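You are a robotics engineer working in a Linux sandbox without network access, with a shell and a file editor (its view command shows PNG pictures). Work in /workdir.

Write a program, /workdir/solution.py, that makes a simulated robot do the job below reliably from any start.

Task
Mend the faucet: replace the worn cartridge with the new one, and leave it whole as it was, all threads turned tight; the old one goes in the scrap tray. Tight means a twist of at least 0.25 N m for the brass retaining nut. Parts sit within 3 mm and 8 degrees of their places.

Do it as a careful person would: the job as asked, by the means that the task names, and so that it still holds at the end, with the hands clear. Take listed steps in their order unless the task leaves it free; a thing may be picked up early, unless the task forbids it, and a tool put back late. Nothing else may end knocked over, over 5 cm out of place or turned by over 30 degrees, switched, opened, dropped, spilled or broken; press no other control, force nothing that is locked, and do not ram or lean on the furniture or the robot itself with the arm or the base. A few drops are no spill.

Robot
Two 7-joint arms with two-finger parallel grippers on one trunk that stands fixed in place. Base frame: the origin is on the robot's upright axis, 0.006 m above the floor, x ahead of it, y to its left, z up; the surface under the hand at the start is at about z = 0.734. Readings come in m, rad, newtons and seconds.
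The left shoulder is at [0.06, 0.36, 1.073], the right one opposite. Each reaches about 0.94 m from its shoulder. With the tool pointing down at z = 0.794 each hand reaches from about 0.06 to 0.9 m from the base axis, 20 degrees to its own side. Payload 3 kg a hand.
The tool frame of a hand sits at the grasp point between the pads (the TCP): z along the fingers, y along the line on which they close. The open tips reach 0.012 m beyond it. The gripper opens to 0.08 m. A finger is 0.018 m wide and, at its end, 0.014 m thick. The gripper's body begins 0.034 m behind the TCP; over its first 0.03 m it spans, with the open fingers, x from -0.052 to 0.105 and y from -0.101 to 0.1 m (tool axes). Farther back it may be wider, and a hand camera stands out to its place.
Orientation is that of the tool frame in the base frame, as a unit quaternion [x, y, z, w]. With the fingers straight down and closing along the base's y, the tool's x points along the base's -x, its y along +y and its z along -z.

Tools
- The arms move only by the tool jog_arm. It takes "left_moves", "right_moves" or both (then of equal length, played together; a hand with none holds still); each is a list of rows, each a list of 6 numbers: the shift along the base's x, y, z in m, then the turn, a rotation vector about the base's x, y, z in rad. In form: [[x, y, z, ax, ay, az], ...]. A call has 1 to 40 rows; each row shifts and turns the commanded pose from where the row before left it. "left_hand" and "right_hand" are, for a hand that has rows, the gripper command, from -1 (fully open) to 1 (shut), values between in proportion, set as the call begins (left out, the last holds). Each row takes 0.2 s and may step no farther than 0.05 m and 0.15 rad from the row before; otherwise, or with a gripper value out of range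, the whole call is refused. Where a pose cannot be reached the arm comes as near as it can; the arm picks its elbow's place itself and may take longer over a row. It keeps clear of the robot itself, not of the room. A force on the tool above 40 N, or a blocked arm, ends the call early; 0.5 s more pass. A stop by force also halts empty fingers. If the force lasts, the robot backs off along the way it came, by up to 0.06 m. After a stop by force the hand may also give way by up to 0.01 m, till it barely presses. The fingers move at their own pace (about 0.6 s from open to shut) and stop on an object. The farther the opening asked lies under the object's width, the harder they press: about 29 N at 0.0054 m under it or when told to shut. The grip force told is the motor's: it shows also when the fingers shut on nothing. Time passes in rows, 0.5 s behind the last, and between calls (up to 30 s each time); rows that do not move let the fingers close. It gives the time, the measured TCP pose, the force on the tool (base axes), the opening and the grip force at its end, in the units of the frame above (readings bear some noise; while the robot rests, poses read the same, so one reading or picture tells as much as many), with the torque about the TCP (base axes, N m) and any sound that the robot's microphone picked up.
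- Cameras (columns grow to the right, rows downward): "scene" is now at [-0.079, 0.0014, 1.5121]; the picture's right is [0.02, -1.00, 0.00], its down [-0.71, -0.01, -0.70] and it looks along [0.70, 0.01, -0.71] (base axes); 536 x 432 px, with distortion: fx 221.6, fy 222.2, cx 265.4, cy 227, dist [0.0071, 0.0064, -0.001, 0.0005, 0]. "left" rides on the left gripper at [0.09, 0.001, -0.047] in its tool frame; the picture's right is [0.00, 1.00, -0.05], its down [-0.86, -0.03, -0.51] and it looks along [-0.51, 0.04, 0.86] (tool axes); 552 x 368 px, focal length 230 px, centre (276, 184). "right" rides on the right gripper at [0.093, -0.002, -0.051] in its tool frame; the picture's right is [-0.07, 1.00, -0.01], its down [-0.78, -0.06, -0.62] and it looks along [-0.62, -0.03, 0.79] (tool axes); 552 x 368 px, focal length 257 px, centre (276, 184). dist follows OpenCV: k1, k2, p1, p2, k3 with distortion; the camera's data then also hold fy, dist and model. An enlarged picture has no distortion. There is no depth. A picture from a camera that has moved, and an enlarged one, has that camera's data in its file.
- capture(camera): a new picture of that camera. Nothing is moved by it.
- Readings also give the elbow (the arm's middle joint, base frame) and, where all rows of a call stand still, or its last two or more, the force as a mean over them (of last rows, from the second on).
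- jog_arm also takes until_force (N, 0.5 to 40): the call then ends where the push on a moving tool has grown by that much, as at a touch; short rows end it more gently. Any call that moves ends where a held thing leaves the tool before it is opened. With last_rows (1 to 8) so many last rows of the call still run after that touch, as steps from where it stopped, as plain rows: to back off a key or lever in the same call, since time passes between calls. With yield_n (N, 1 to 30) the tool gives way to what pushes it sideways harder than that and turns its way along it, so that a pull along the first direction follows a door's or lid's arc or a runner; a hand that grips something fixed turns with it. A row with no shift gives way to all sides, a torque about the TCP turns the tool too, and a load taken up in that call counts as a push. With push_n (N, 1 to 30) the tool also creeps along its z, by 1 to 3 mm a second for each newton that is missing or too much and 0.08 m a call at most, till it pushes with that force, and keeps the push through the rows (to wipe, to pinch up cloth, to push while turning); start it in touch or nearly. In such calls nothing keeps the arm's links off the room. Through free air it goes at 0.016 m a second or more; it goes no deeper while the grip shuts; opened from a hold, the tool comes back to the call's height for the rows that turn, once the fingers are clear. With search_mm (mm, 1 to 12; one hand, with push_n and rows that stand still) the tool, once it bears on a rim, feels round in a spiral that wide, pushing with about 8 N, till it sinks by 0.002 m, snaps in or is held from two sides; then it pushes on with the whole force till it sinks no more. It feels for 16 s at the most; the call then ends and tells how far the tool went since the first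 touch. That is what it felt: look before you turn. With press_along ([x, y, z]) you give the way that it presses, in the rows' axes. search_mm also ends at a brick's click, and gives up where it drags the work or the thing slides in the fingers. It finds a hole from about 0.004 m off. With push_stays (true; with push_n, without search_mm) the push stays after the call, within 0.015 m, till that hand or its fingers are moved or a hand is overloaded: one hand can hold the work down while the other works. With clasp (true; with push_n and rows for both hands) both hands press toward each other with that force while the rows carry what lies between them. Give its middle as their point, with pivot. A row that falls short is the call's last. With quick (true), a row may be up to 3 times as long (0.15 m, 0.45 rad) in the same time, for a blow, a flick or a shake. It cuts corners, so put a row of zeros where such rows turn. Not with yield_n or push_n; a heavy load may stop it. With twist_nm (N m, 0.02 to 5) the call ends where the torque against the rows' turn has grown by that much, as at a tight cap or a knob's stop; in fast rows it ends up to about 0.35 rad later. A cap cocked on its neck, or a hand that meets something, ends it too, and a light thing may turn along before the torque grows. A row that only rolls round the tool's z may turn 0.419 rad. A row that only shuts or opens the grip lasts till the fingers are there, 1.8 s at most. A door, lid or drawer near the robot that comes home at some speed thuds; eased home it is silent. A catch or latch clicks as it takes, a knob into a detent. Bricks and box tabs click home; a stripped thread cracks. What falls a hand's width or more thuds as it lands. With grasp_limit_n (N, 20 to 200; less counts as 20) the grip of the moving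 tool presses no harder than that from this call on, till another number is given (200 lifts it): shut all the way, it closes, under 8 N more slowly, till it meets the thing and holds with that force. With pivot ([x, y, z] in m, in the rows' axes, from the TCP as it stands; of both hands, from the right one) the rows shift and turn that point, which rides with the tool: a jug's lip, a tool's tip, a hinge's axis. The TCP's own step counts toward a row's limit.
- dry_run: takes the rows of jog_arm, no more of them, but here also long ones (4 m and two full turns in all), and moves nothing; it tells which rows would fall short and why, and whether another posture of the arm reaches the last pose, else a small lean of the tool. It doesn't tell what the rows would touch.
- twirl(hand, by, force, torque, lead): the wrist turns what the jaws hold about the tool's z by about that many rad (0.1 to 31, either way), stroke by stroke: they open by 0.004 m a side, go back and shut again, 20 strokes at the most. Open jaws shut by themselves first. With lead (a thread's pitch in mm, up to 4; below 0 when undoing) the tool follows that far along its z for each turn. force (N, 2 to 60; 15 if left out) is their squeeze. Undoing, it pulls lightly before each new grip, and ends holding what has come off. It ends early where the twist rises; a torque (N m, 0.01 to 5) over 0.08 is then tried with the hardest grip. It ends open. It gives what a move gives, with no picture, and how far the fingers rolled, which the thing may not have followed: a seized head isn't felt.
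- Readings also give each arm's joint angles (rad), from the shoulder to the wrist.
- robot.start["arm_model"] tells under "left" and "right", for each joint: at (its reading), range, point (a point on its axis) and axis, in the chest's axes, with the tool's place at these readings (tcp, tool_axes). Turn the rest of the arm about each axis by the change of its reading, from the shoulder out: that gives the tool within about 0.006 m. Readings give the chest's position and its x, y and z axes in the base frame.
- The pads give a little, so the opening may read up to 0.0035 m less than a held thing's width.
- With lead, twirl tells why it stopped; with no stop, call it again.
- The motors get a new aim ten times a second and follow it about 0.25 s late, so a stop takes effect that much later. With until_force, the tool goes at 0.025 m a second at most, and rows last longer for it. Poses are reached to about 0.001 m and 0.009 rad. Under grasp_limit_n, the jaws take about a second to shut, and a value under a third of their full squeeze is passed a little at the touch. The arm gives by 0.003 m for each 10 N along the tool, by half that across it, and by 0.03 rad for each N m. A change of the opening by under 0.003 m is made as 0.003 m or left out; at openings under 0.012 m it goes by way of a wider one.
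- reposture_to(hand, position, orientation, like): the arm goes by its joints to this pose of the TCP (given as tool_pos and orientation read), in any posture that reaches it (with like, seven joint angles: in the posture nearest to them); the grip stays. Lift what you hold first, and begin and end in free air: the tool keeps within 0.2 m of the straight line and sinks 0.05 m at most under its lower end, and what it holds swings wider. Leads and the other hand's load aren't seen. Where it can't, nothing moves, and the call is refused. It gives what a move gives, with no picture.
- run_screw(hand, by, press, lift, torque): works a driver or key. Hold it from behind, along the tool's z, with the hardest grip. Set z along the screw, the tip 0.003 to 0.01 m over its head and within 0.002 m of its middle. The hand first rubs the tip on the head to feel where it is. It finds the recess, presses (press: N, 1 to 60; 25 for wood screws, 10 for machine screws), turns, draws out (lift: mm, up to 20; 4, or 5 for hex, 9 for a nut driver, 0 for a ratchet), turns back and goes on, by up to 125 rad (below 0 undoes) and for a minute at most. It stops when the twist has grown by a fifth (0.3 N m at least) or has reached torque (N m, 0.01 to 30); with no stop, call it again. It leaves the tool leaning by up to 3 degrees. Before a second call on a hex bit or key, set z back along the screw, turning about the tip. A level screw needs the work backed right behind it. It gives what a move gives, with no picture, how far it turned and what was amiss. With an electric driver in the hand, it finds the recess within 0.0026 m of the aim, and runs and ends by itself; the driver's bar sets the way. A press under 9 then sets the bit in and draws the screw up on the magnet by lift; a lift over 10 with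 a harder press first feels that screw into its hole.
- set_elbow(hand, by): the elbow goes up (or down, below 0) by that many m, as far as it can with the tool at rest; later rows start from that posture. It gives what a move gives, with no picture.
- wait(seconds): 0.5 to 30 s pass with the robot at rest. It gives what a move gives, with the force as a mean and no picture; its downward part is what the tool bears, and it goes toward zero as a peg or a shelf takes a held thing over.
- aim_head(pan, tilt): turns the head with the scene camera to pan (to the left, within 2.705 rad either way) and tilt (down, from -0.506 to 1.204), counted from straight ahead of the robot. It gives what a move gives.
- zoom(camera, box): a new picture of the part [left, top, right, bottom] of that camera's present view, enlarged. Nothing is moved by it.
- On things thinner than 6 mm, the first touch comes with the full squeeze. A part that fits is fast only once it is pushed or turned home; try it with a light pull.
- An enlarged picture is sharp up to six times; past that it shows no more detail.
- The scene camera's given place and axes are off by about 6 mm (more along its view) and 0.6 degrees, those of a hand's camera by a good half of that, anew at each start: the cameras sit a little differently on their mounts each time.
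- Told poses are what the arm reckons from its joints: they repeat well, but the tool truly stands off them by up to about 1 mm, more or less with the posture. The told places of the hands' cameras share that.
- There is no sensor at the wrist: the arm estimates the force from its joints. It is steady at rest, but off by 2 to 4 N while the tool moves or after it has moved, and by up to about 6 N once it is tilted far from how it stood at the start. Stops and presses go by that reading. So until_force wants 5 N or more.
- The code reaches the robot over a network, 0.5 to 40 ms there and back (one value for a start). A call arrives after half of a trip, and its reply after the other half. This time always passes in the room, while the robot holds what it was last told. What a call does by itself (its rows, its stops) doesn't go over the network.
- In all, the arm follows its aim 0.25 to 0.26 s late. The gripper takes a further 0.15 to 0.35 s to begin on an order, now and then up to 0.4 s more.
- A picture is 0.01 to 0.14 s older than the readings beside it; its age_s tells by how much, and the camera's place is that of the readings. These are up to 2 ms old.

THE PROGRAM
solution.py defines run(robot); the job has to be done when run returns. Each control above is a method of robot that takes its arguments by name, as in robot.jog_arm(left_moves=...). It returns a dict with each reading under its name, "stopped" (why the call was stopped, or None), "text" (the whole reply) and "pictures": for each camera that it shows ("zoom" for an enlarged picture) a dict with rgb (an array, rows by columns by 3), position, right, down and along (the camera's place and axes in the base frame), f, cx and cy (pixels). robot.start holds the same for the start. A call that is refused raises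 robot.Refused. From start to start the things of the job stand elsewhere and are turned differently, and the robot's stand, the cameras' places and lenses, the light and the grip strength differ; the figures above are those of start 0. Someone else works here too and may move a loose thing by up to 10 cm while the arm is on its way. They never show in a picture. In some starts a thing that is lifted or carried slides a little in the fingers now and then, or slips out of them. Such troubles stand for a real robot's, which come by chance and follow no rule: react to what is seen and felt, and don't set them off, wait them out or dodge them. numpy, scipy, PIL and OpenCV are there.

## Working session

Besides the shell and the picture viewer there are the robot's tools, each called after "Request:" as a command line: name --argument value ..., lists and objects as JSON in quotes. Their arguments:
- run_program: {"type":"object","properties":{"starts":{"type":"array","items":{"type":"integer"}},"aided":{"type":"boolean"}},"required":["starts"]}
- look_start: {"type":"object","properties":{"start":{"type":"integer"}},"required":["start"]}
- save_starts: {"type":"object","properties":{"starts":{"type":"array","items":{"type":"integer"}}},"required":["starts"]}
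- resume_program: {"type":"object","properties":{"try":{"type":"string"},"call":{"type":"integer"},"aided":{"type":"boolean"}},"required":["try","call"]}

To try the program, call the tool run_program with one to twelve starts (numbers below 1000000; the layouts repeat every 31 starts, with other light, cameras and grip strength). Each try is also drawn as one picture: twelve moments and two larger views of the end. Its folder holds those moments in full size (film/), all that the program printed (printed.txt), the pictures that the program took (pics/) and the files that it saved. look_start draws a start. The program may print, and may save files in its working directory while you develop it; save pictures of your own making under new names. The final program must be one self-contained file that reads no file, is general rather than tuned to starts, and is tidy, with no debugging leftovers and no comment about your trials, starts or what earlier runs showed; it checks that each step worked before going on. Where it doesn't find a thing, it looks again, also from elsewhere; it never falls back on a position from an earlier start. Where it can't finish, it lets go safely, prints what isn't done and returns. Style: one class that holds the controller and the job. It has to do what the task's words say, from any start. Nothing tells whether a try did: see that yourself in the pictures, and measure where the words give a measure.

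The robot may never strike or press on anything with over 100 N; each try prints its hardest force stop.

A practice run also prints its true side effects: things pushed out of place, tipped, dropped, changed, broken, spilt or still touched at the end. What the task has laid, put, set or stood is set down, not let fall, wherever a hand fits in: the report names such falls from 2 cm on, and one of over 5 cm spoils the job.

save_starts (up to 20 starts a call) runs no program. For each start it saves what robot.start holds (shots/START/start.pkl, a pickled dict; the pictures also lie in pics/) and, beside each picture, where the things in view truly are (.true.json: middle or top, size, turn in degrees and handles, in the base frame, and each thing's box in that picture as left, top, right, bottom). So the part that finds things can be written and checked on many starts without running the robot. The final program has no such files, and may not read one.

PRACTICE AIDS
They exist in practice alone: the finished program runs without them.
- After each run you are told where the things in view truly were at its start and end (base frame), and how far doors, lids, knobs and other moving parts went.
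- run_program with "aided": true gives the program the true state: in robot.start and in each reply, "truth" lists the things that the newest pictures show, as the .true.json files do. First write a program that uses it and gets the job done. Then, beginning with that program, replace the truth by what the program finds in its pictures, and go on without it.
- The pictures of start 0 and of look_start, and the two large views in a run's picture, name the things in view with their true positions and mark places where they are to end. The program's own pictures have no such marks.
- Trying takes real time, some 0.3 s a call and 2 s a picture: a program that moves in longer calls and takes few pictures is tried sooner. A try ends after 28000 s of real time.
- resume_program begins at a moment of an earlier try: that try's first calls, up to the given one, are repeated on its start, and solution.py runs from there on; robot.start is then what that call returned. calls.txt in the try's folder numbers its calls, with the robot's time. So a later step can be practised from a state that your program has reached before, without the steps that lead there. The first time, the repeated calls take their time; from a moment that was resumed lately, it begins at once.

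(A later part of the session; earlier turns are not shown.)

```bash
cd /workdir && ls . src dev runs | head -100 && wc -l src/*.py
```

```text
.:
dev
mont.py
pics
runs
shots
solution.py
src
start0

dev:
arm.py
base.py
data.py
e1.py
e10.py
e2.py
e3.py
e4.py
e5.py
e6.py
e7.py
e8.py
e9.py
load.py
s1.py
side.py
sol.py
t1.py
t2.py
t3.py
v0.py

runs:
002_start0
003_start0
004_start0
005_start0
006_start0
007_start0
008_start0
009_start0
010_start0
011_start0
013_start1
013_start10
013_start11
013_start12
013_start13
013_start15
013_start5
013_start7
014_start0
014_start14
014_start2
014_start3
014_start4
014_start6
014_start8
014_start9
015_start0
015_start3
015_start8
016_start0
017_start0
018_start0
019_start0
019_start31
019_start62
019_start93

src:
00_head.py
10_class.py
20_vision.py
30_motion.py
40_find.py
   99 src/00_head.py
   20 src/10_class.py
  261 src/20_vision.py
  258 src/30_motion.py
  105 src/40_find.py
  743 total
```

```bash
cd /workdir && cat src/00_head.py src/10_class.py src/20_vision.py
```

```text
"""Replace the worn cartridge of a mixer faucet and put the faucet together again.

The hand cameras find every part by fitting its edges.  Lever, dome and nut are taken off and set
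aside on bare table, the cartridges are exchanged, and the three go back on in reverse order.
"""

import itertools
import re
from types import SimpleNamespace

import cv2
import numpy as np
from scipy.optimize import least_squares
from scipy.spatial.transform import Rotation

MM = 1e-3
DEG = np.pi / 180
UP = np.array([0.0, 0.0, 1.0])
DOWN = np.diag([-1.0, 1.0, -1.0, 1.0])  # the tool pointing down, its camera on the side of -x
SIDES = {"left": 1, "right": -1}

# Shapes in mm; their common scale is measured.  A frame has its origin in the middle of the thing's
# foot and z along its axis; the lever's handle and the spout point along x.
#   rims: (radius, z) of circular edges        walls: (radius, from z, to z) of cylinders
#   lines: chains of straight edges            solid, bar: (z, radius) profile and box that hide edges
#   boxes: corners of what must be kept clear of        sight: (x, z, radius) of what a close view shows
#   seat: height of the foot on the faucet     width: where the jaws take it
#   entry, resists: heights over the seat at which the close fit begins, and at which it takes force
SHAPES = {
    "cartridge": dict(
        rims=[(17.8, 0.5), (18.5, 5.2), (18.4, 9.2), (17.7, 42.0), (12.7, 42.0), (12.6, 51.3), (5.0, 52.2), (5.2, 76.2)],
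        walls=[(18.3, 2, 41), (12.7, 42, 51), (5.1, 53, 76)],
        solid=[(0, 18.0), (41.4, 18.0), (41.5, 12.5), (51.6, 12.5), (51.7, 5.1), (77, 5.1)],
        boxes=[[(-18, -18, 0), (18, 18, 52)], [(-6, -6, 52), (6, 6, 77)]],
        sight=(0, 38, 45), seat=88.5, width=10.4, entry=24, resists=20.5),
    "nut": dict(
        corners=12,
        rims=[(25.0, 0.0), (24.9, 32.8), (13.0, 33.5)],
        walls=[(24.9, 1, 32)],
        solid=[(0, 24.1), (33.5, 24.1)],
        boxes=[[(-24, -24, 0), (24, 24, 34)]],
        sight=(0, 17, 35), seat=100.7, width=48.0, entry=13, resists=4.5),
    "dome": dict(
        rims=[(27.7, 0.0), (25.1, 39.7), (13.1, 42.8)],
        walls=[(27.7, 1, 33)],
        solid=[(0, 27.7), (34.7, 27.7), (39.7, 24.5), (41.6, 15.0)],
        boxes=[[(-27, -27, 0), (27, 27, 42)]],
        sight=(0, 21, 38), seat=99.0, width=54.6, entry=37, resists=2.0),
    "lever": dict(
        rims=[(17.8, 0.4), (17.8, 23.8), (14.6, 27.1)],
        walls=[(17.8, 1, 23)],
        dots=(5.2, 3.0, 27.0),
        lines=[[(20, 7.7, 23.5), (84, 7.6, 24.4)], [(20, -7.7, 23.5), (84, -7.6, 24.4)],
               [(86.9, -6, 25.5), (86.9, 6, 25.5)]],
        solid=[(0, 17.7), (24, 17.7), (27, 14.2)], bar=[(10, -7, 17), (85, 7, 23.4)],
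        boxes=[[(-18, -18, 0), (18, 18, 27)], [(18, -8, 16), (88, 8, 27)]],
        sight=(33, 18, 58), seat=147.4, width=35.0, entry=19, resists=3.0),
    "body": dict(
        rims=[(27.3, 99.1), (22.0, 99.4), (21.4, 112.3), (18.6, 110.7)],
        walls=[(27.5, 70, 98), (22.0, 100, 111)],
        solid=[(21, 27.5), (98, 27.5), (98.8, 21.8), (110, 21.8)],
        boxes=[[(-28, -28, 0), (28, 28, 112)]],
        sight=(0, 130, 52)),
    "faucet": dict(
        rims=[(33.0, 22.0)],
        walls=[(27.5, 30, 70)],
        lines=[[(127, 0, 20), (-43.3, 119.5, 20), (-127, 0, 20), (43.3, -119.5, 20), (127, 0, 20)],
               [(32, 11.5, 60), (130, 11.5, 99)], [(32, -11.5, 60), (130, -11.5, 99)]],
        boxes=[[(20, -13, 45), (75, 13, 92)], [(75, -14, 60), (176, 14, 117)]],
        slab=(-35 * DEG, [(-104, -73, 0), (104, 73, 21)]),
        sight=(20, 50, 160)),
    "leaflet": dict(
        unscaled=True,
        lines=[[(-210, -96, 2), (210, -96, 2), (210, 59, 264), (-210, 59, 264), (-210, -96, 2)]],
        boxes=[[(-212, 19.5 * k - 98, 0), (212, 98 - 4.5 * k, 33.3 * (k + 1))] for k in range(8)]),
}

# The arms, in m and rad, and spheres (x, y, z, radius) that cover a gripper's body and its camera.
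UPPER_ARM, FOREARM, FOREARM_CRANK, WRIST_OFFSET, TOOL_LENGTH = 0.3266, 0.3928, 0.2116, 0.088, 0.207
LONGEST_SPAN, WIDEST_TURN = 0.714, 2.7
STIFFNESS = 1850.0  # N/m against a push down
HAND_SPHERES = np.array([(0, y, -0.066, 0.032) for y in (-0.075, -0.04, 0, 0.04, 0.075)]
                        + [(-0.028, y, -0.06, 0.026) for y in (-0.05, 0, 0.05)]
                        + [(0.09, 0, -0.055, 0.022), (0.06, 0, -0.085, 0.028), (0, 0, -0.15, 0.075), (0, 0, -0.22, 0.07)])

# Views that tell how a hand camera sits: the wrist's turn, its sway, the thing's place in the tool's axes.
CALIBRATION_VIEWS = [(0.0, 0.0, (0, 0, 0.16)), (-2.0, 0.0, (0, 0, 0.12)), (-2.0, 0.0, (0, 0, 0.045)),
                     (-0.6, 0.3, (0.02, 0.05, 0.09)), (0.0, 0.0, (0.05, 0, 0.05)), (0.6, -0.3, (0.02, -0.05, 0.07)),
                     (2.0, 0.0, (0, 0, 0.045)), (2.0, 0.0, (0, 0, 0.13))]

TABLE_GUESS = 0.74
CELL = 0.004
GRID = np.dstack(np.meshgrid(np.arange(0.2, 1.12, CELL), np.arange(-0.7, 0.7, CELL)))
GOOD_MATCH = 0.34
PITCH = 1.5 * MM
TIGHT = 0.5  # N m
FIRM = 29.0  # N
ATTEMPTS = 6


class FaucetRepair:
    """Controller and job.  A step that fails raises RuntimeError and is tried again."""

    def __init__(self, robot):
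        self.robot = robot
        self.readings = dict(robot.start)
        self.sounds = []
        self.cameras = {}  # hand -> its camera in the tool's frame
        self.mounts = {hand: np.zeros(6) for hand in SIDES}
        self.calibrated = set()
        self.working = None  # the one hand that is over the table
        self.scale = 0.96
        self.table = TABLE_GUESS
        self.poses = {}  # thing -> 4x4 pose
        self.mounted = ["worn cartridge", "nut", "dome", "lever"]
        self.held = None
        self.tray = None  # a box is a pose and its half sizes
        self.clutter = []
        self.bare = None  # for each cell of the grid, how far the bare table reaches round it

    # ------------------------------------------------------------------ geometry

    @staticmethod
    def frame(position=(0, 0, 0), yaw=0.0, pitch=0.0, roll=0.0):
        """4x4 pose: turned about z, then about its own y, then about its own x."""
        pose = np.eye(4)
        pose[:3, :3] = Rotation.from_euler("ZYX", [yaw, pitch, roll]).as_matrix()
        pose[:3, 3] = position
        return pose

    @staticmethod
    def shifted(pose, by):
        pose = pose.copy()
        pose[..., :3, 3] += by
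        return pose

    @staticmethod
    def placed(pose, points):
        return np.asarray(points, float) @ pose[:3, :3].T + pose[:3, 3]

    @staticmethod
    def unit(vectors):
        return vectors / np.maximum(np.linalg.norm(vectors, axis=-1, keepdims=True), 1e-12)

    @staticmethod
    def wrapped(angle, period=2 * np.pi):
        return (angle + period / 2) % period - period / 2

    @staticmethod
    def heading(vector):
        return np.arctan2(vector[..., 1], vector[..., 0])

    @staticmethod
    def tilt(pose):
        return np.arccos(np.clip(pose[2, 2], -1, 1))

    # ------------------------------------------------------------------ pictures

    @staticmethod
    def view_of(picture, mount):
        """A picture with its camera, corrected by the mount's error (shift and turn in the camera's axes)."""
        axes = np.array([picture["right"], picture["down"], picture["along"]], float)
        return SimpleNamespace(
            picture=picture, rgb=np.asarray(picture["rgb"]), f=picture["f"], fields={},
            eye=np.array(picture["position"]) + mount[:3] @ axes,
            axes=Rotation.from_rotvec(mount[3:]).as_matrix() @ axes,
            centre=np.array([picture["cx"], picture["cy"]]) - 0.5)

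    @staticmethod
    def project(view, points):
        local = (np.asarray(points) - view.eye) @ view.axes.T
        return view.centre + view.f * local[..., :2] / np.maximum(local[..., 2:], 1e-3)

    @staticmethod
    def on_level(view, pixels, z):
        """Where the rays through the pixels meet the level plane at height z."""
        flat = (np.asarray(pixels, float) - view.centre) / view.f
        rays = np.concatenate([flat, np.ones_like(flat[..., :1])], -1) @ view.axes
        return view.eye + rays * (z - view.eye[2]) / np.minimum(rays[..., 2:], -1e-3)

    @staticmethod
    def pixels_per_metre(view, point):
        return view.f / max((point - view.eye) @ view.axes[2], 0.02)

    @staticmethod
    def in_picture(view, pixels, border=2):
        height, width = view.rgb.shape[:2]
        return np.all((pixels > border) & (pixels < np.array([width, height]) - 1 - border), -1)

    @staticmethod
    def sample(image, pixels):
        pixels = pixels.astype(np.float32)
        return cv2.remap(image, pixels[..., 0], pixels[..., 1], cv2.INTER_LINEAR)

    @staticmethod
    def colours(view):
        """Logarithmic brightness, redness and blueness."""
        if "colours" not in view.fields:
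            red, green, blue = np.log(cv2.GaussianBlur(view.rgb.astype(np.float32), (0, 0), 0.9) + 25).transpose(2, 0, 1)
            view.fields["colours"] = np.dstack([(red + green + blue) / 3, red - green, blue - (red + green) / 2])
        return view.fields["colours"]

    def edge_field(self, view):
        """Cosine and sine of twice the edges' direction, with length near 1 on the crest of a clear edge."""
        if "edges" not in view.fields:
            image = self.colours(view) * np.float32([1.0, 1.5, 1.5])
            dx, dy = cv2.Sobel(image, -1, 1, 0, scale=0.125), cv2.Sobel(image, -1, 0, 1, scale=0.125)
            xx, yy, xy = (dx * dx).sum(2), (dy * dy).sum(2), (dx * dy).sum(2)
            crest = cv2.dilate(xx + yy, np.ones((5, 5), np.uint8)) + max(4 * np.median(xx + yy), 0.012 ** 2)
            view.fields["edges"] = np.dstack([xx - yy, 2 * xy]) / crest[..., None].astype(np.float32)
        return view.fields["edges"]

    def edges_near(self, view, radius):
        """For each of 12 directions, the strongest such edge within the radius of each pixel."""
        if radius not in view.fields:
            field = self.edge_field(view)
            length = np.linalg.norm(field, axis=2)
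            disc = cv2.getStructuringElement(cv2.MORPH_ELLIPSE, (2 * radius + 1, 2 * radius + 1))
            layers = []
            for angle in np.arange(12) * np.pi / 6:
                along = np.maximum(2 * field @ np.float32([np.cos(angle), np.sin(angle)]) - length, 0)
                layers.append(np.pad(cv2.GaussianBlur(cv2.dilate(along, disc), (0, 0), 0.4 * radius)[1:-1, 1:-1], 1))
            view.fields[radius] = np.array(layers)
        return view.fields[radius]

    # ------------------------------------------------------------------ fitting shapes to edges

    def along_lines(self, lines, spacing):
        """Points and directions along straight edges."""
        points, tangents = [], []
        for start, end in np.asarray(lines, float):
            count = max(2, round(np.linalg.norm(end - start) / spacing))
            points.append(start + (end - start) * (np.arange(count)[:, None] + 0.5) / count)
            tangents.append(np.tile(self.unit(end - start), (count, 1)))
        return np.vstack(points), np.vstack(tangents)

    @staticmethod
    def shape(name):
        return SHAPES[name.split()[-1]]

    def size(self, name, key):
        """A measure of the thing, in m."""
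        return np.array(self.shape(name)[key]) * MM * (1.0 if "unscaled" in self.shape(name) else self.scale)

    def edges_of(self, shape, eye):
        """Points (mm) and directions on the shape's edges, with its cylinders' outlines as the eye sees them."""

        def ring(radius, z, angles):
            return np.stack([radius * np.cos(angles), radius * np.sin(angles), np.full(len(angles), z)], 1)

        corners = np.linspace(0, 2 * np.pi, shape.get("corners", 0) + 1)
        lines = [pair for chain in shape.get("lines", []) for pair in itertools.pairwise(chain)]
        circles = [(side * shape["dots"][0], *shape["dots"][1:]) for side in (1, -1) if "dots" in shape]
        for radius, z in shape.get("rims", []):
            if "corners" in shape:
                lines += itertools.pairwise(ring(radius, z, corners))
            else:
                circles.append((0, radius, z))
        for radius, low, high in shape.get("walls", []):
            angles = self.heading(eye) + np.array([1, -1]) * np.arccos(radius / max(np.hypot(*eye[:2]), radius))
            if "corners" in shape:
                angles = np.round(angles / corners[1]) * corners[1]
            lines += zip(ring(radius, low, angles), ring(radius, high, angles))
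        pieces = [self.along_lines(lines, 3.0)]
        for y, radius, z in circles:
            angles = np.linspace(0, 2 * np.pi, round(12 + 1.5 * radius), endpoint=False)
            pieces.append((ring(radius, z, angles) + [0, y, 0], ring(1, 0, angles + np.pi / 2)))
        return [np.vstack(part) for part in zip(*pieces)]

    def outline(self, shown, hiding, eye):
        """Points and directions on the edges that the eye sees; the things are given as (name, height in mm)."""
        metres = MM * (1.0 if "unscaled" in self.shape(shown[0][0]) else self.scale)
        eye = eye / metres
        edges = [self.edges_of(self.shape(name), eye) for name, _ in shown]
        points = np.vstack([edge[0] + lift * UP for edge, (_, lift) in zip(edges, shown)])
        rays = points[:, None] + self.unit(eye - points)[:, None] * np.geomspace(1.5, 90, 22)[:, None]
        hidden = np.zeros(rays.shape[:2], bool)
        for name, lift in hiding:
            shape, z = self.shape(name), rays[..., 2] - lift
            if "solid" in shape:
                heights, radii = np.transpose(shape["solid"])
                width = np.minimum(np.interp(z - 0.4, heights, radii, 0, 0), np.interp(z + 0.4, heights, radii, 0, 0))
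                hidden |= np.hypot(rays[..., 0], rays[..., 1]) < width - 0.25
            if "bar" in shape:
                low, high = np.array(shape["bar"]) + lift * UP
                hidden |= np.all((rays > low) & (rays < high), -1)
        seen = ~hidden.any(1)
        return points[seen] * metres, np.vstack([edge[1] for edge in edges])[seen]

    def model_of(self, name):
        """A function from the eye, in the thing's frame, to the edges seen.  Body and faucet come with their parts."""
        stack = [("body", 0)] + [(part, self.shape(part)["seat"]) for part in self.mounted]
        shown = hiding = {"body": stack, "faucet": stack + [("faucet", 0)]}.get(name, [(name, 0)])
        if name in self.mounted:
            hiding = [(part, lift - self.shape(name)["seat"]) for part, lift in stack]
        return lambda eye: self.outline(shown, hiding, eye)

    def drawn(self, view, model, pose):
        """The model's edge points in its own frame, their pixels, and the edges' normals in the picture."""
        points, tangents = model(self.placed(np.linalg.inv(pose), view.eye))
        pixels = self.project(view, self.placed(pose, points))
        along = self.unit(self.project(view, self.placed(pose, points + 1e-4 * tangents)) - pixels)
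        return points, pixels, along[:, ::-1] * [1, -1]

    def edge_strength(self, view, pixels, normals, steps):
        """Strength of edges of the expected direction, at steps along each normal."""
        field = self.sample(self.edge_field(view), pixels[:, None] + normals[:, None] * steps[:, None])
        double = 2 * self.heading(normals)[:, None]
        along = field[..., 0] * np.cos(double) + field[..., 1] * np.sin(double)
        return np.maximum(3 * along - 2 * np.linalg.norm(field, axis=2), 0)

    def match(self, views, model, pose, tolerance=0.7):
        """How well the model's edges lie on edges of the pictures, within the tolerance in pixels; from 0 to 1."""
        scores = []
        for view in views:
            _, pixels, normals = self.drawn(view, model, pose)
            strength = self.edge_strength(view, pixels, normals, np.linspace(-tolerance, tolerance, 7)).max(1)
            scores.append(strength.sum() / max(self.in_picture(view, pixels).sum(), 0.6 * len(pixels)))
        return float(np.mean(scores))

    def sweep(self, view, model, pose, shifts, radius):
        """Rough match of the model for each of the shifts; edges count within the radius in pixels."""
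        points, pixels, normals = self.drawn(view, model, pose)
        some = slice(None, None, max(1, len(points) // 110))
        layers = self.edges_near(view, int(np.clip(round(radius), 1, 12)))
        layer = np.round(self.heading(normals[some]) * 12 / np.pi).astype(int) % 12
        pixels = self.project(view, self.placed(pose, points[some]) + shifts[:, None])
        column = np.clip(np.round(pixels[..., 0]), 0, layers.shape[2] - 1).astype(int)
        row = np.clip(np.round(pixels[..., 1]), 0, layers.shape[1] - 1).astype(int)
        return layers[layer, row, column].sum(1) / np.maximum(self.in_picture(view, pixels).sum(1), 0.6 * len(layer))

    def refine(self, views, model, pose, slack, reach, axes=np.eye(3)):
        """Pull the model onto the edges that lie within reach (m) of it.

        slack tells how far it may shift along, and turn about, each of the axes (0: not at all).
        """
        slack = np.asarray(slack, float)
        free = slack > 0
        gone = np.zeros(6)
        for share in (1, 1, 0.6, 0.6, 0.35, 0.2, 0.1, 0.1):
            rows, errors = [np.diag(1 / slack[free])], [-gone[free] / slack[free]]
            for view in views:
                points, pixels, normals = self.drawn(view, model, pose)
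                density = self.pixels_per_metre(view, pose[:3, 3])
                span = max(2.0, share * reach * density)
                steps = np.linspace(-1.5 * span, 1.5 * span, 2 * int(2 * span) + 9)
                strength = self.edge_strength(view, pixels, normals, steps)
                best = steps[np.argmax(strength * np.exp(-0.5 * (steps / span) ** 2), 1)]
                around = (strength * np.exp(-0.25 * (steps - best[:, None]) ** 2)) ** 2
                offset = (around * steps).sum(1) / (around.sum(1) + 1e-9)
                weight = np.sqrt(around.max(1) ** 0.5 / (1 + (2 * offset / span) ** 2)) / span
                arms = points @ pose[:3, :3].T
                motions = [np.broadcast_to(axis, arms.shape) for axis in axes.T]
                motions += [np.cross(axis, arms) for axis in axes.T]
                moved = self.project(view, arms + pose[:3, 3] + 1e-5 * np.array(motions)[free])
                rows.append((((moved - pixels) * normals).sum(2) * weight).T / 1e-5)
                errors.append(offset * weight)
            change = np.zeros(6)
            change[free] = np.linalg.lstsq(np.vstack(rows), np.concatenate(errors), rcond=None)[0]
            gone += change
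            pose = self.shifted(pose, axes @ change[:3])
            pose[:3, :3] = Rotation.from_rotvec(axes @ change[3:]).as_matrix() @ pose[:3, :3]
        return pose

    def fit(self, views, model, guesses, spread, step, slack, axes=np.eye(3), tries=4, tolerance=0.7):
        """The best pose of the model within the spread (along the axes) of any guess, and its match."""
        ticks = [np.arange(-round(size / step), round(size / step) + 1) * step for size in spread]
        shifts = np.array(list(itertools.product(*ticks))) @ axes.T
        middle = np.mean([guess[:3, 3] for guess in guesses], 0)
        rough = []
        for guess in guesses:
            scores = sum(self.sweep(view, model, guess, shifts, 0.7 * step * self.pixels_per_metre(view, middle))
                         for view in views)
            for _ in range(min(2, len(shifts))):
                best = scores.argmax()
                rough.append((scores[best], self.shifted(guess, shifts[best])))
                scores = np.where(np.linalg.norm(shifts - shifts[best], axis=1) < 1.5 * step, 0, scores)
        rough.sort(key=lambda entry: -entry[0])
        poses = [self.refine(views, model, pose, slack, step, axes) for _, pose in rough[:tries]]
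        return max(((pose, self.match(views, model, pose, tolerance)) for pose in poses), key=lambda entry: entry[1])
```

```bash
cd /workdir && cat src/30_motion.py
```

```text
    # ------------------------------------------------------------------ the robot

    def call(self, control, **arguments):
        """Use a control; note its readings and sounds, and whether a held part is still there."""
        try:
            reply = getattr(self.robot, control)(**arguments)
        except self.robot.Refused as refusal:
            raise RuntimeError(f"{control} was refused: {refusal}") from refusal
        self.readings.update(reply)
        self.sounds += re.findall(r"\b(snap|pop|crack)", " ".join(re.findall("heard:.*", reply["text"])))
        held = self.held
        if held and (self.opening(held.hand) < held.width - 0.003 or "left the tool" in (reply["stopped"] or "")):
            self.held = None
            self.poses[held.name] = self.fallen(held.name, self.tool(held.hand) @ np.linalg.inv(held.hold))
            raise RuntimeError(f"the {held.name} slipped out of the fingers")
        return reply

    def tool(self, hand):
        pose = self.frame(self.readings[f"{hand}_tool_pos"])
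        pose[:3, :3] = Rotation.from_quat(self.readings[f"{hand}_orientation"]).as_matrix()
        return pose

    def force(self, hand):
        return np.array(self.readings[f"{hand}_wrist_force"])

    def twist(self, hand):
        return self.readings[f"{hand}_torque"][2]

    def opening(self, hand):
        return self.readings[f"{hand}_grip_width"]

    def jog(self, hand, rows, **options):
        """Play rows of shifts and turns; returns why they were stopped, if they were."""
        return self.call("jog_arm", **{f"{hand}_moves": np.asarray(rows, float).tolist()}, **options)["stopped"]

    def nudge(self, hand, shift, turn=0.0, rows=1, **options):
        """Shift the tool and turn it about the vertical."""
        return self.jog(hand, [np.r_[shift, 0, 0, turn] / rows] * rows, **options)

    def set_jaws(self, hand, opening):
        self.jog(hand, np.zeros((2, 6)), **{f"{hand}_hand": float(np.clip(1 - opening / 0.04, -1, 1))})
        for _ in range(3):
            if abs(self.opening(hand) - opening) < 0.003 or (opening == 0 and self.readings[f"{hand}_finger_force"] > 12):
                return
            self.call("wait", seconds=0.5)

    def capture(self, hand):
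        picture = self.call("capture", camera=hand)["pictures"][hand]
        self.cameras[hand] = (picture, self.tool(hand))
        return self.view_of(picture, self.mounts[hand])

    def zoom(self, hand, point, radius):
        """An enlarged view of what lies within the radius of the point."""
        picture, tool_then = self.cameras[hand]
        view = self.view_of(picture, self.mounts[hand])
        point = self.placed(tool_then @ np.linalg.inv(self.tool(hand)), point)
        whole = np.array(view.rgb.shape[1::-1])
        half = whole * np.clip(1.1 * radius * self.pixels_per_metre(view, point) / whole[1], 1 / 12, 1 / 2)
        centre = np.clip(self.project(view, point), half, whole - half)
        box = [round(edge) for edge in (*(centre - half), *(centre + half))]
        return self.view_of(self.call("zoom", camera=hand, box=box)["pictures"]["zoom"], self.mounts[hand])

    # ------------------------------------------------------------------ reach and room

    @staticmethod
    def shoulder(hand):
        return np.array([0.06, 0.36 * SIDES[hand], 1.073])

    def posture(self, hand, tools, swivel=0.0):
        """The arm for each pose of the tool, with the elbow swivelled that far from its highest place."""
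        axis = tools[:, :3, 2]
        flange = tools[:, :3, 3] - TOOL_LENGTH * axis
        forearm = self.unit(flange - self.shoulder(hand))
        for _ in range(3):
            hinge = self.unit(np.cross(forearm, axis))
            wrist = flange - WRIST_OFFSET * np.cross(axis, hinge)
            span = np.linalg.norm(wrist - self.shoulder(hand), axis=1, keepdims=True)
            line = (wrist - self.shoulder(hand)) / span
            across = self.unit(np.cross(UP, line))
            raised = np.cross(line, across) * np.cos(swivel) + across * np.sin(swivel)
            dip = np.arccos(np.clip((span ** 2 + FOREARM ** 2 - UPPER_ARM ** 2) / (2 * span * FOREARM), -1, 1))
            forearm = line * np.cos(dip + FOREARM_CRANK) - raised * np.sin(dip + FOREARM_CRANK)
        turn = np.arctan2(-(tools[:, :3, 0] * hinge).sum(1), (tools[:, :3, 1] * hinge).sum(1))
        return SimpleNamespace(
            wrist=wrist, elbow=wrist - FOREARM * (line * np.cos(dip) - raised * np.sin(dip)), forearm=forearm,
            inward=-SIDES[hand] * hinge, span=span[:, 0], turn=self.wrapped(turn + SIDES[hand] * np.pi / 4),
            bend=(forearm * axis).sum(1), roll=(hinge * across).sum(1))

    def boxes_of(self, name):
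        """The boxes that a thing fills, each as a pose and its half sizes."""
        corners = [(self.poses[name], box) for box in self.size(name, "boxes")]
        if "slab" in self.shape(name):
            yaw, box = self.shape(name)["slab"]
            corners.append((self.poses[name] @ self.frame(yaw=yaw), np.array(box) * MM * self.scale))
        return [(pose @ self.frame((low + high) / 2), (high - low) / 2) for pose, (low, high) in corners]

    def obstacles(self, ignored=()):
        ignored = [*ignored, self.held and self.held.name]
        boxes = [box for name in self.poses if name not in ignored for box in self.boxes_of(name)]
        return boxes + self.clutter + ([self.tray] if self.tray and "tray" not in ignored else [])

    @staticmethod
    def distance(points, boxes, flat=False):
        """From each point to the nearest of the boxes; if flat, as seen from above."""
        nearest = np.full(points.shape[:-1], 1.0)
        for pose, half in boxes:
            beyond = np.abs((points - pose[:3, 3]) * [1, 1, not flat] @ pose[:3, :3]) - half
            nearest = np.minimum(nearest, np.sqrt(np.square(np.maximum(beyond, 0)).sum(-1)))
        return nearest

    def room(self, hand, tools, opening, ignored=(), swivel=25 * DEG):
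        """For each pose of the tool, the least gap between arm, hand or held part and the things round them."""
        spheres = [HAND_SPHERES] + [[(0, side * (opening / 2 + 0.007), 0.002, 0.011),
                                     (0, side * (opening / 2 + 0.016), -0.02, 0.015)] for side in (1, -1)]
        if self.held:
            corners = [corner for low, high in self.size(self.held.name, "boxes")
                       for corner in itertools.product(*zip(low, (low + high) / 2, high))]
            spheres.append(np.c_[self.placed(np.linalg.inv(self.held.hold), corners), np.zeros(len(corners))])
        spheres = np.vstack(spheres)
        centres = [(tools[:, :3, :3] @ spheres[:, :3].T).transpose(0, 2, 1) + tools[:, None, :3, 3]]
        radii = list(spheres[:, 3])
        for arm in (self.posture(hand, tools, side * swivel) for side in (1, -1)):
            for back, aside, radius in ((0, 0, 0.06), (0, 0.07, 0.06), (0.07, 0.085, 0.045), (0.14, 0.07, 0.05),
                                        (0.21, 0.03, 0.065), (0.29, 0, 0.07)):
                centres.append((arm.wrist - back * arm.forearm + aside * arm.inward)[:, None])
                radii.append(radius)
            centres.append(arm.elbow[:, None])
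            radii.append(0.08)
        centres = np.concatenate(centres, 1)
        over_table = 0.03 + 5 * (centres[..., 2] - 1.15 * np.array(radii) - self.table)
        return np.minimum(self.distance(centres, self.obstacles(ignored)) - radii, over_table).min(1)

    def effort(self, hand, tools, opening, ignored=()):
        """How awkward each pose of the tool is; infinite if it is out of reach or too near to something."""
        arm = self.posture(hand, tools)
        able = ((arm.span < LONGEST_SPAN) & (arm.span > 0.25) & (np.abs(arm.turn) < WIDEST_TURN)
                & (arm.bend < 0.96) & (arm.bend > -0.75) & (arm.roll > -0.3))
        room = np.zeros(len(tools))
        if able.any():
            room[able] = self.room(hand, tools[able], opening, ignored)
        effort = (np.maximum(0.035 - room, 0) / 0.015) ** 2 + (np.maximum(arm.span - 0.685, 0) / 0.02) ** 2
        return np.where(room > 0.008, effort + 0.2 * (arm.turn / 2) ** 4, np.inf)

    # ------------------------------------------------------------------ moving

    def between(self, hand, start, goal, step):
        """Poses along the straight way to the goal; the tool turns the way round that the wrist allows."""
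        swings, yaws = [], []
        for pose in (start, goal):
            swings.append(self.unit(np.cross(-UP, pose[:3, 2])) * self.tilt(pose @ DOWN))
            yaws.append(self.heading(Rotation.from_rotvec(-swings[-1]).apply(-pose[:3, 0])))
        ends = np.array([start, goal])
        expected = np.diff(self.posture(hand, ends).turn + self.heading(ends[:, :3, 3] - self.shoulder(hand)))[0]
        turn = expected + self.wrapped(yaws[1] - yaws[0] - expected)
        shift, swing = goal[:3, 3] - start[:3, 3], swings[1] - swings[0]
        count = int(max(np.linalg.norm(shift) / step, (abs(turn) + np.linalg.norm(swing)) / 0.145)) + 1
        shares = np.linspace(0, 1, count + 1)[:, None]
        poses = np.tile(np.eye(4), (count + 1, 1, 1))
        poses[:, :3, :3] = (Rotation.from_rotvec(swings[0] + shares * swing)
                            * Rotation.from_rotvec((yaws[0] + shares * turn) * UP)).as_matrix()
        poses[:, :3, 3] = start[:3, 3] + shares * shift
        return poses @ DOWN

    def glide(self, hand, goal, step=0.03, **options):
        """Go straight to the goal."""
        poses = self.between(hand, self.tool(hand), goal, step)
        turns = Rotation.from_matrix(poses[1:, :3, :3] @ poses[:-1, :3, :3].transpose(0, 2, 1)).as_rotvec()
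        rows = np.c_[np.diff(poses[:, :3, 3], axis=0), turns]
        for first in range(0, len(rows), 40):
            stopped = self.jog(hand, rows[first:first + 40], **options)
            if stopped:
                raise RuntimeError(f"the {hand} hand was stopped: {stopped}")
        if not self.near(self.tool(hand), goal, 0.008, 4 * DEG):
            raise RuntimeError(f"the {hand} hand fell short of its goal")

    @staticmethod
    def near(one, other, distance, angle):
        turn = Rotation.from_matrix(one[:3, :3] @ other[:3, :3].T).magnitude()
        return np.linalg.norm(one[:3, 3] - other[:3, 3]) < distance and turn < angle

    def settle(self, hand, goal):
        """Take out what a move has left of the way to the goal."""
        for gain in (0.9, 0.6, 0.6, 0.5, 0.5):
            tool = self.tool(hand)
            error = np.r_[goal[:3, 3] - tool[:3, 3], Rotation.from_matrix(goal[:3, :3] @ tool[:3, :3].T).as_rotvec()]
            if np.hypot(*error[:2]) < 0.35 * MM and abs(error[2]) < MM and np.linalg.norm(error[3:]) < 0.6 * DEG:
                return
            self.jog(hand, [gain * error])

    def lower(self, hand, goal):
        """Go down to the goal gently, and stop if something is in the way."""
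        self.glide(hand, self.shifted(goal, 1.5 * MM * UP), 0.005, until_force=11)
        self.settle(hand, goal)

    def rise(self, hand, by):
        self.glide(hand, self.within_reach(hand, self.shifted(self.tool(hand), by * UP), LONGEST_SPAN), 0.012)

    def within_reach(self, hand, tool, span):
        """The pose, drawn toward the shoulder if the arm would span more than that."""
        excess = max(self.posture(hand, tool[None]).span[0] - span, 0)
        return self.shifted(tool, 1.15 * excess * self.unit((self.shoulder(hand) - tool[:3, 3]) * [1, 1, 0]))

    def routes(self, hand, start, goal):
        """Ways to the goal, each as its corners: the straight one, then ever higher ones."""
        yield [goal]
        lowest = max(start[2, 3], goal[2, 3])
        across = (goal[:3, 3] - start[:3, 3]) * [1, 1, 0]
        for height in np.arange(lowest, max(lowest + 0.1, self.table + 0.45), 0.04):
            for early, late in ((0.4, 0.4), (0, 0.4), (0.4, 0), (0, 0)):
                corners = [self.shifted(start, early * across + (height - start[2, 3]) * UP),
                           self.shifted(goal, -late * across + (height - goal[2, 3]) * UP)]
                yield [self.within_reach(hand, corner, LONGEST_SPAN - 0.004)
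                       for corner, end in zip(corners, (start, goal)) if corner[2, 3] > end[2, 3] + 0.002] + [goal]

    def travel(self, hand, goal):
        """Take the lowest way to the goal that keeps clear of everything; the other hand makes room first."""
        if self.working not in (None, hand):
            self.park(self.working)
        self.working = hand
        start = self.tool(hand)
        needed = min(0.025, *self.room(hand, np.array([start, goal]), self.opening(hand), swivel=35 * DEG)) - 0.004
        for corners in self.routes(hand, start, goal):
            poses = np.vstack([self.between(hand, *leg, 0.012) for leg in itertools.pairwise([start] + corners)])
            if self.room(hand, poses, self.opening(hand), swivel=35 * DEG).min() >= needed:
                for corner in corners:
                    self.glide(hand, corner, 0.025 if self.held else 0.04)
                    self.raise_elbow(hand)
                return
        raise RuntimeError(f"there is no free way for the {hand} hand")

    def raise_elbow(self, hand):
        """Bring the elbow back up if it has swung aside."""
        arm, elbow = self.posture(hand, self.tool(hand)[None]), np.array(self.readings[f"{hand}_elbow"])
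        line = self.unit(arm.wrist[0] - self.shoulder(hand))
        now, best = (self.unit(np.cross(line, point - self.shoulder(hand))) for point in (elbow, arm.elbow[0]))
        if now @ best < np.cos(22 * DEG) and arm.elbow[0, 2] - elbow[2] > 0.008:
            self.call("set_elbow", hand=hand, by=float(arm.elbow[0, 2] - elbow[2]))

    def park(self, hand):
        self.travel(hand, self.frame((0.45, 0.52 * SIDES[hand], self.table + 0.42)) @ DOWN)
        self.working = None

    def easiest(self, hand, tools, costs, opening=None, ignored=()):
        """The pose of the tool with the least effort and cost."""
        tools = np.array(tools)
        costs = costs + self.effort(hand, tools, self.opening(hand) if opening is None else opening, ignored)
        if not np.isfinite(costs.min()):
            raise RuntimeError(f"the {hand} hand has no room or no reach there")
        return tools[costs.argmin()]

    def viewpoint(self, hand, point, offset, turn, sway=0.0):
        """A pose that has the point at the offset in the tool's axes, leaning or standing back only if it must."""
        outward = self.heading(point - self.shoulder(hand))
        choices = np.array(list(itertools.product(np.arange(0, 61, 10) * DEG, (0, 0.03, 0.06, 0.1, 0.16, 0.24))))
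        tools = [self.frame(point, outward, -lean, sway) @ self.frame(yaw=turn - SIDES[hand] * np.pi / 4) @ DOWN
                 @ self.frame(-np.array(offset) - back * UP) for lean, back in choices]
        return self.easiest(hand, tools, choices @ [3, 15])
```

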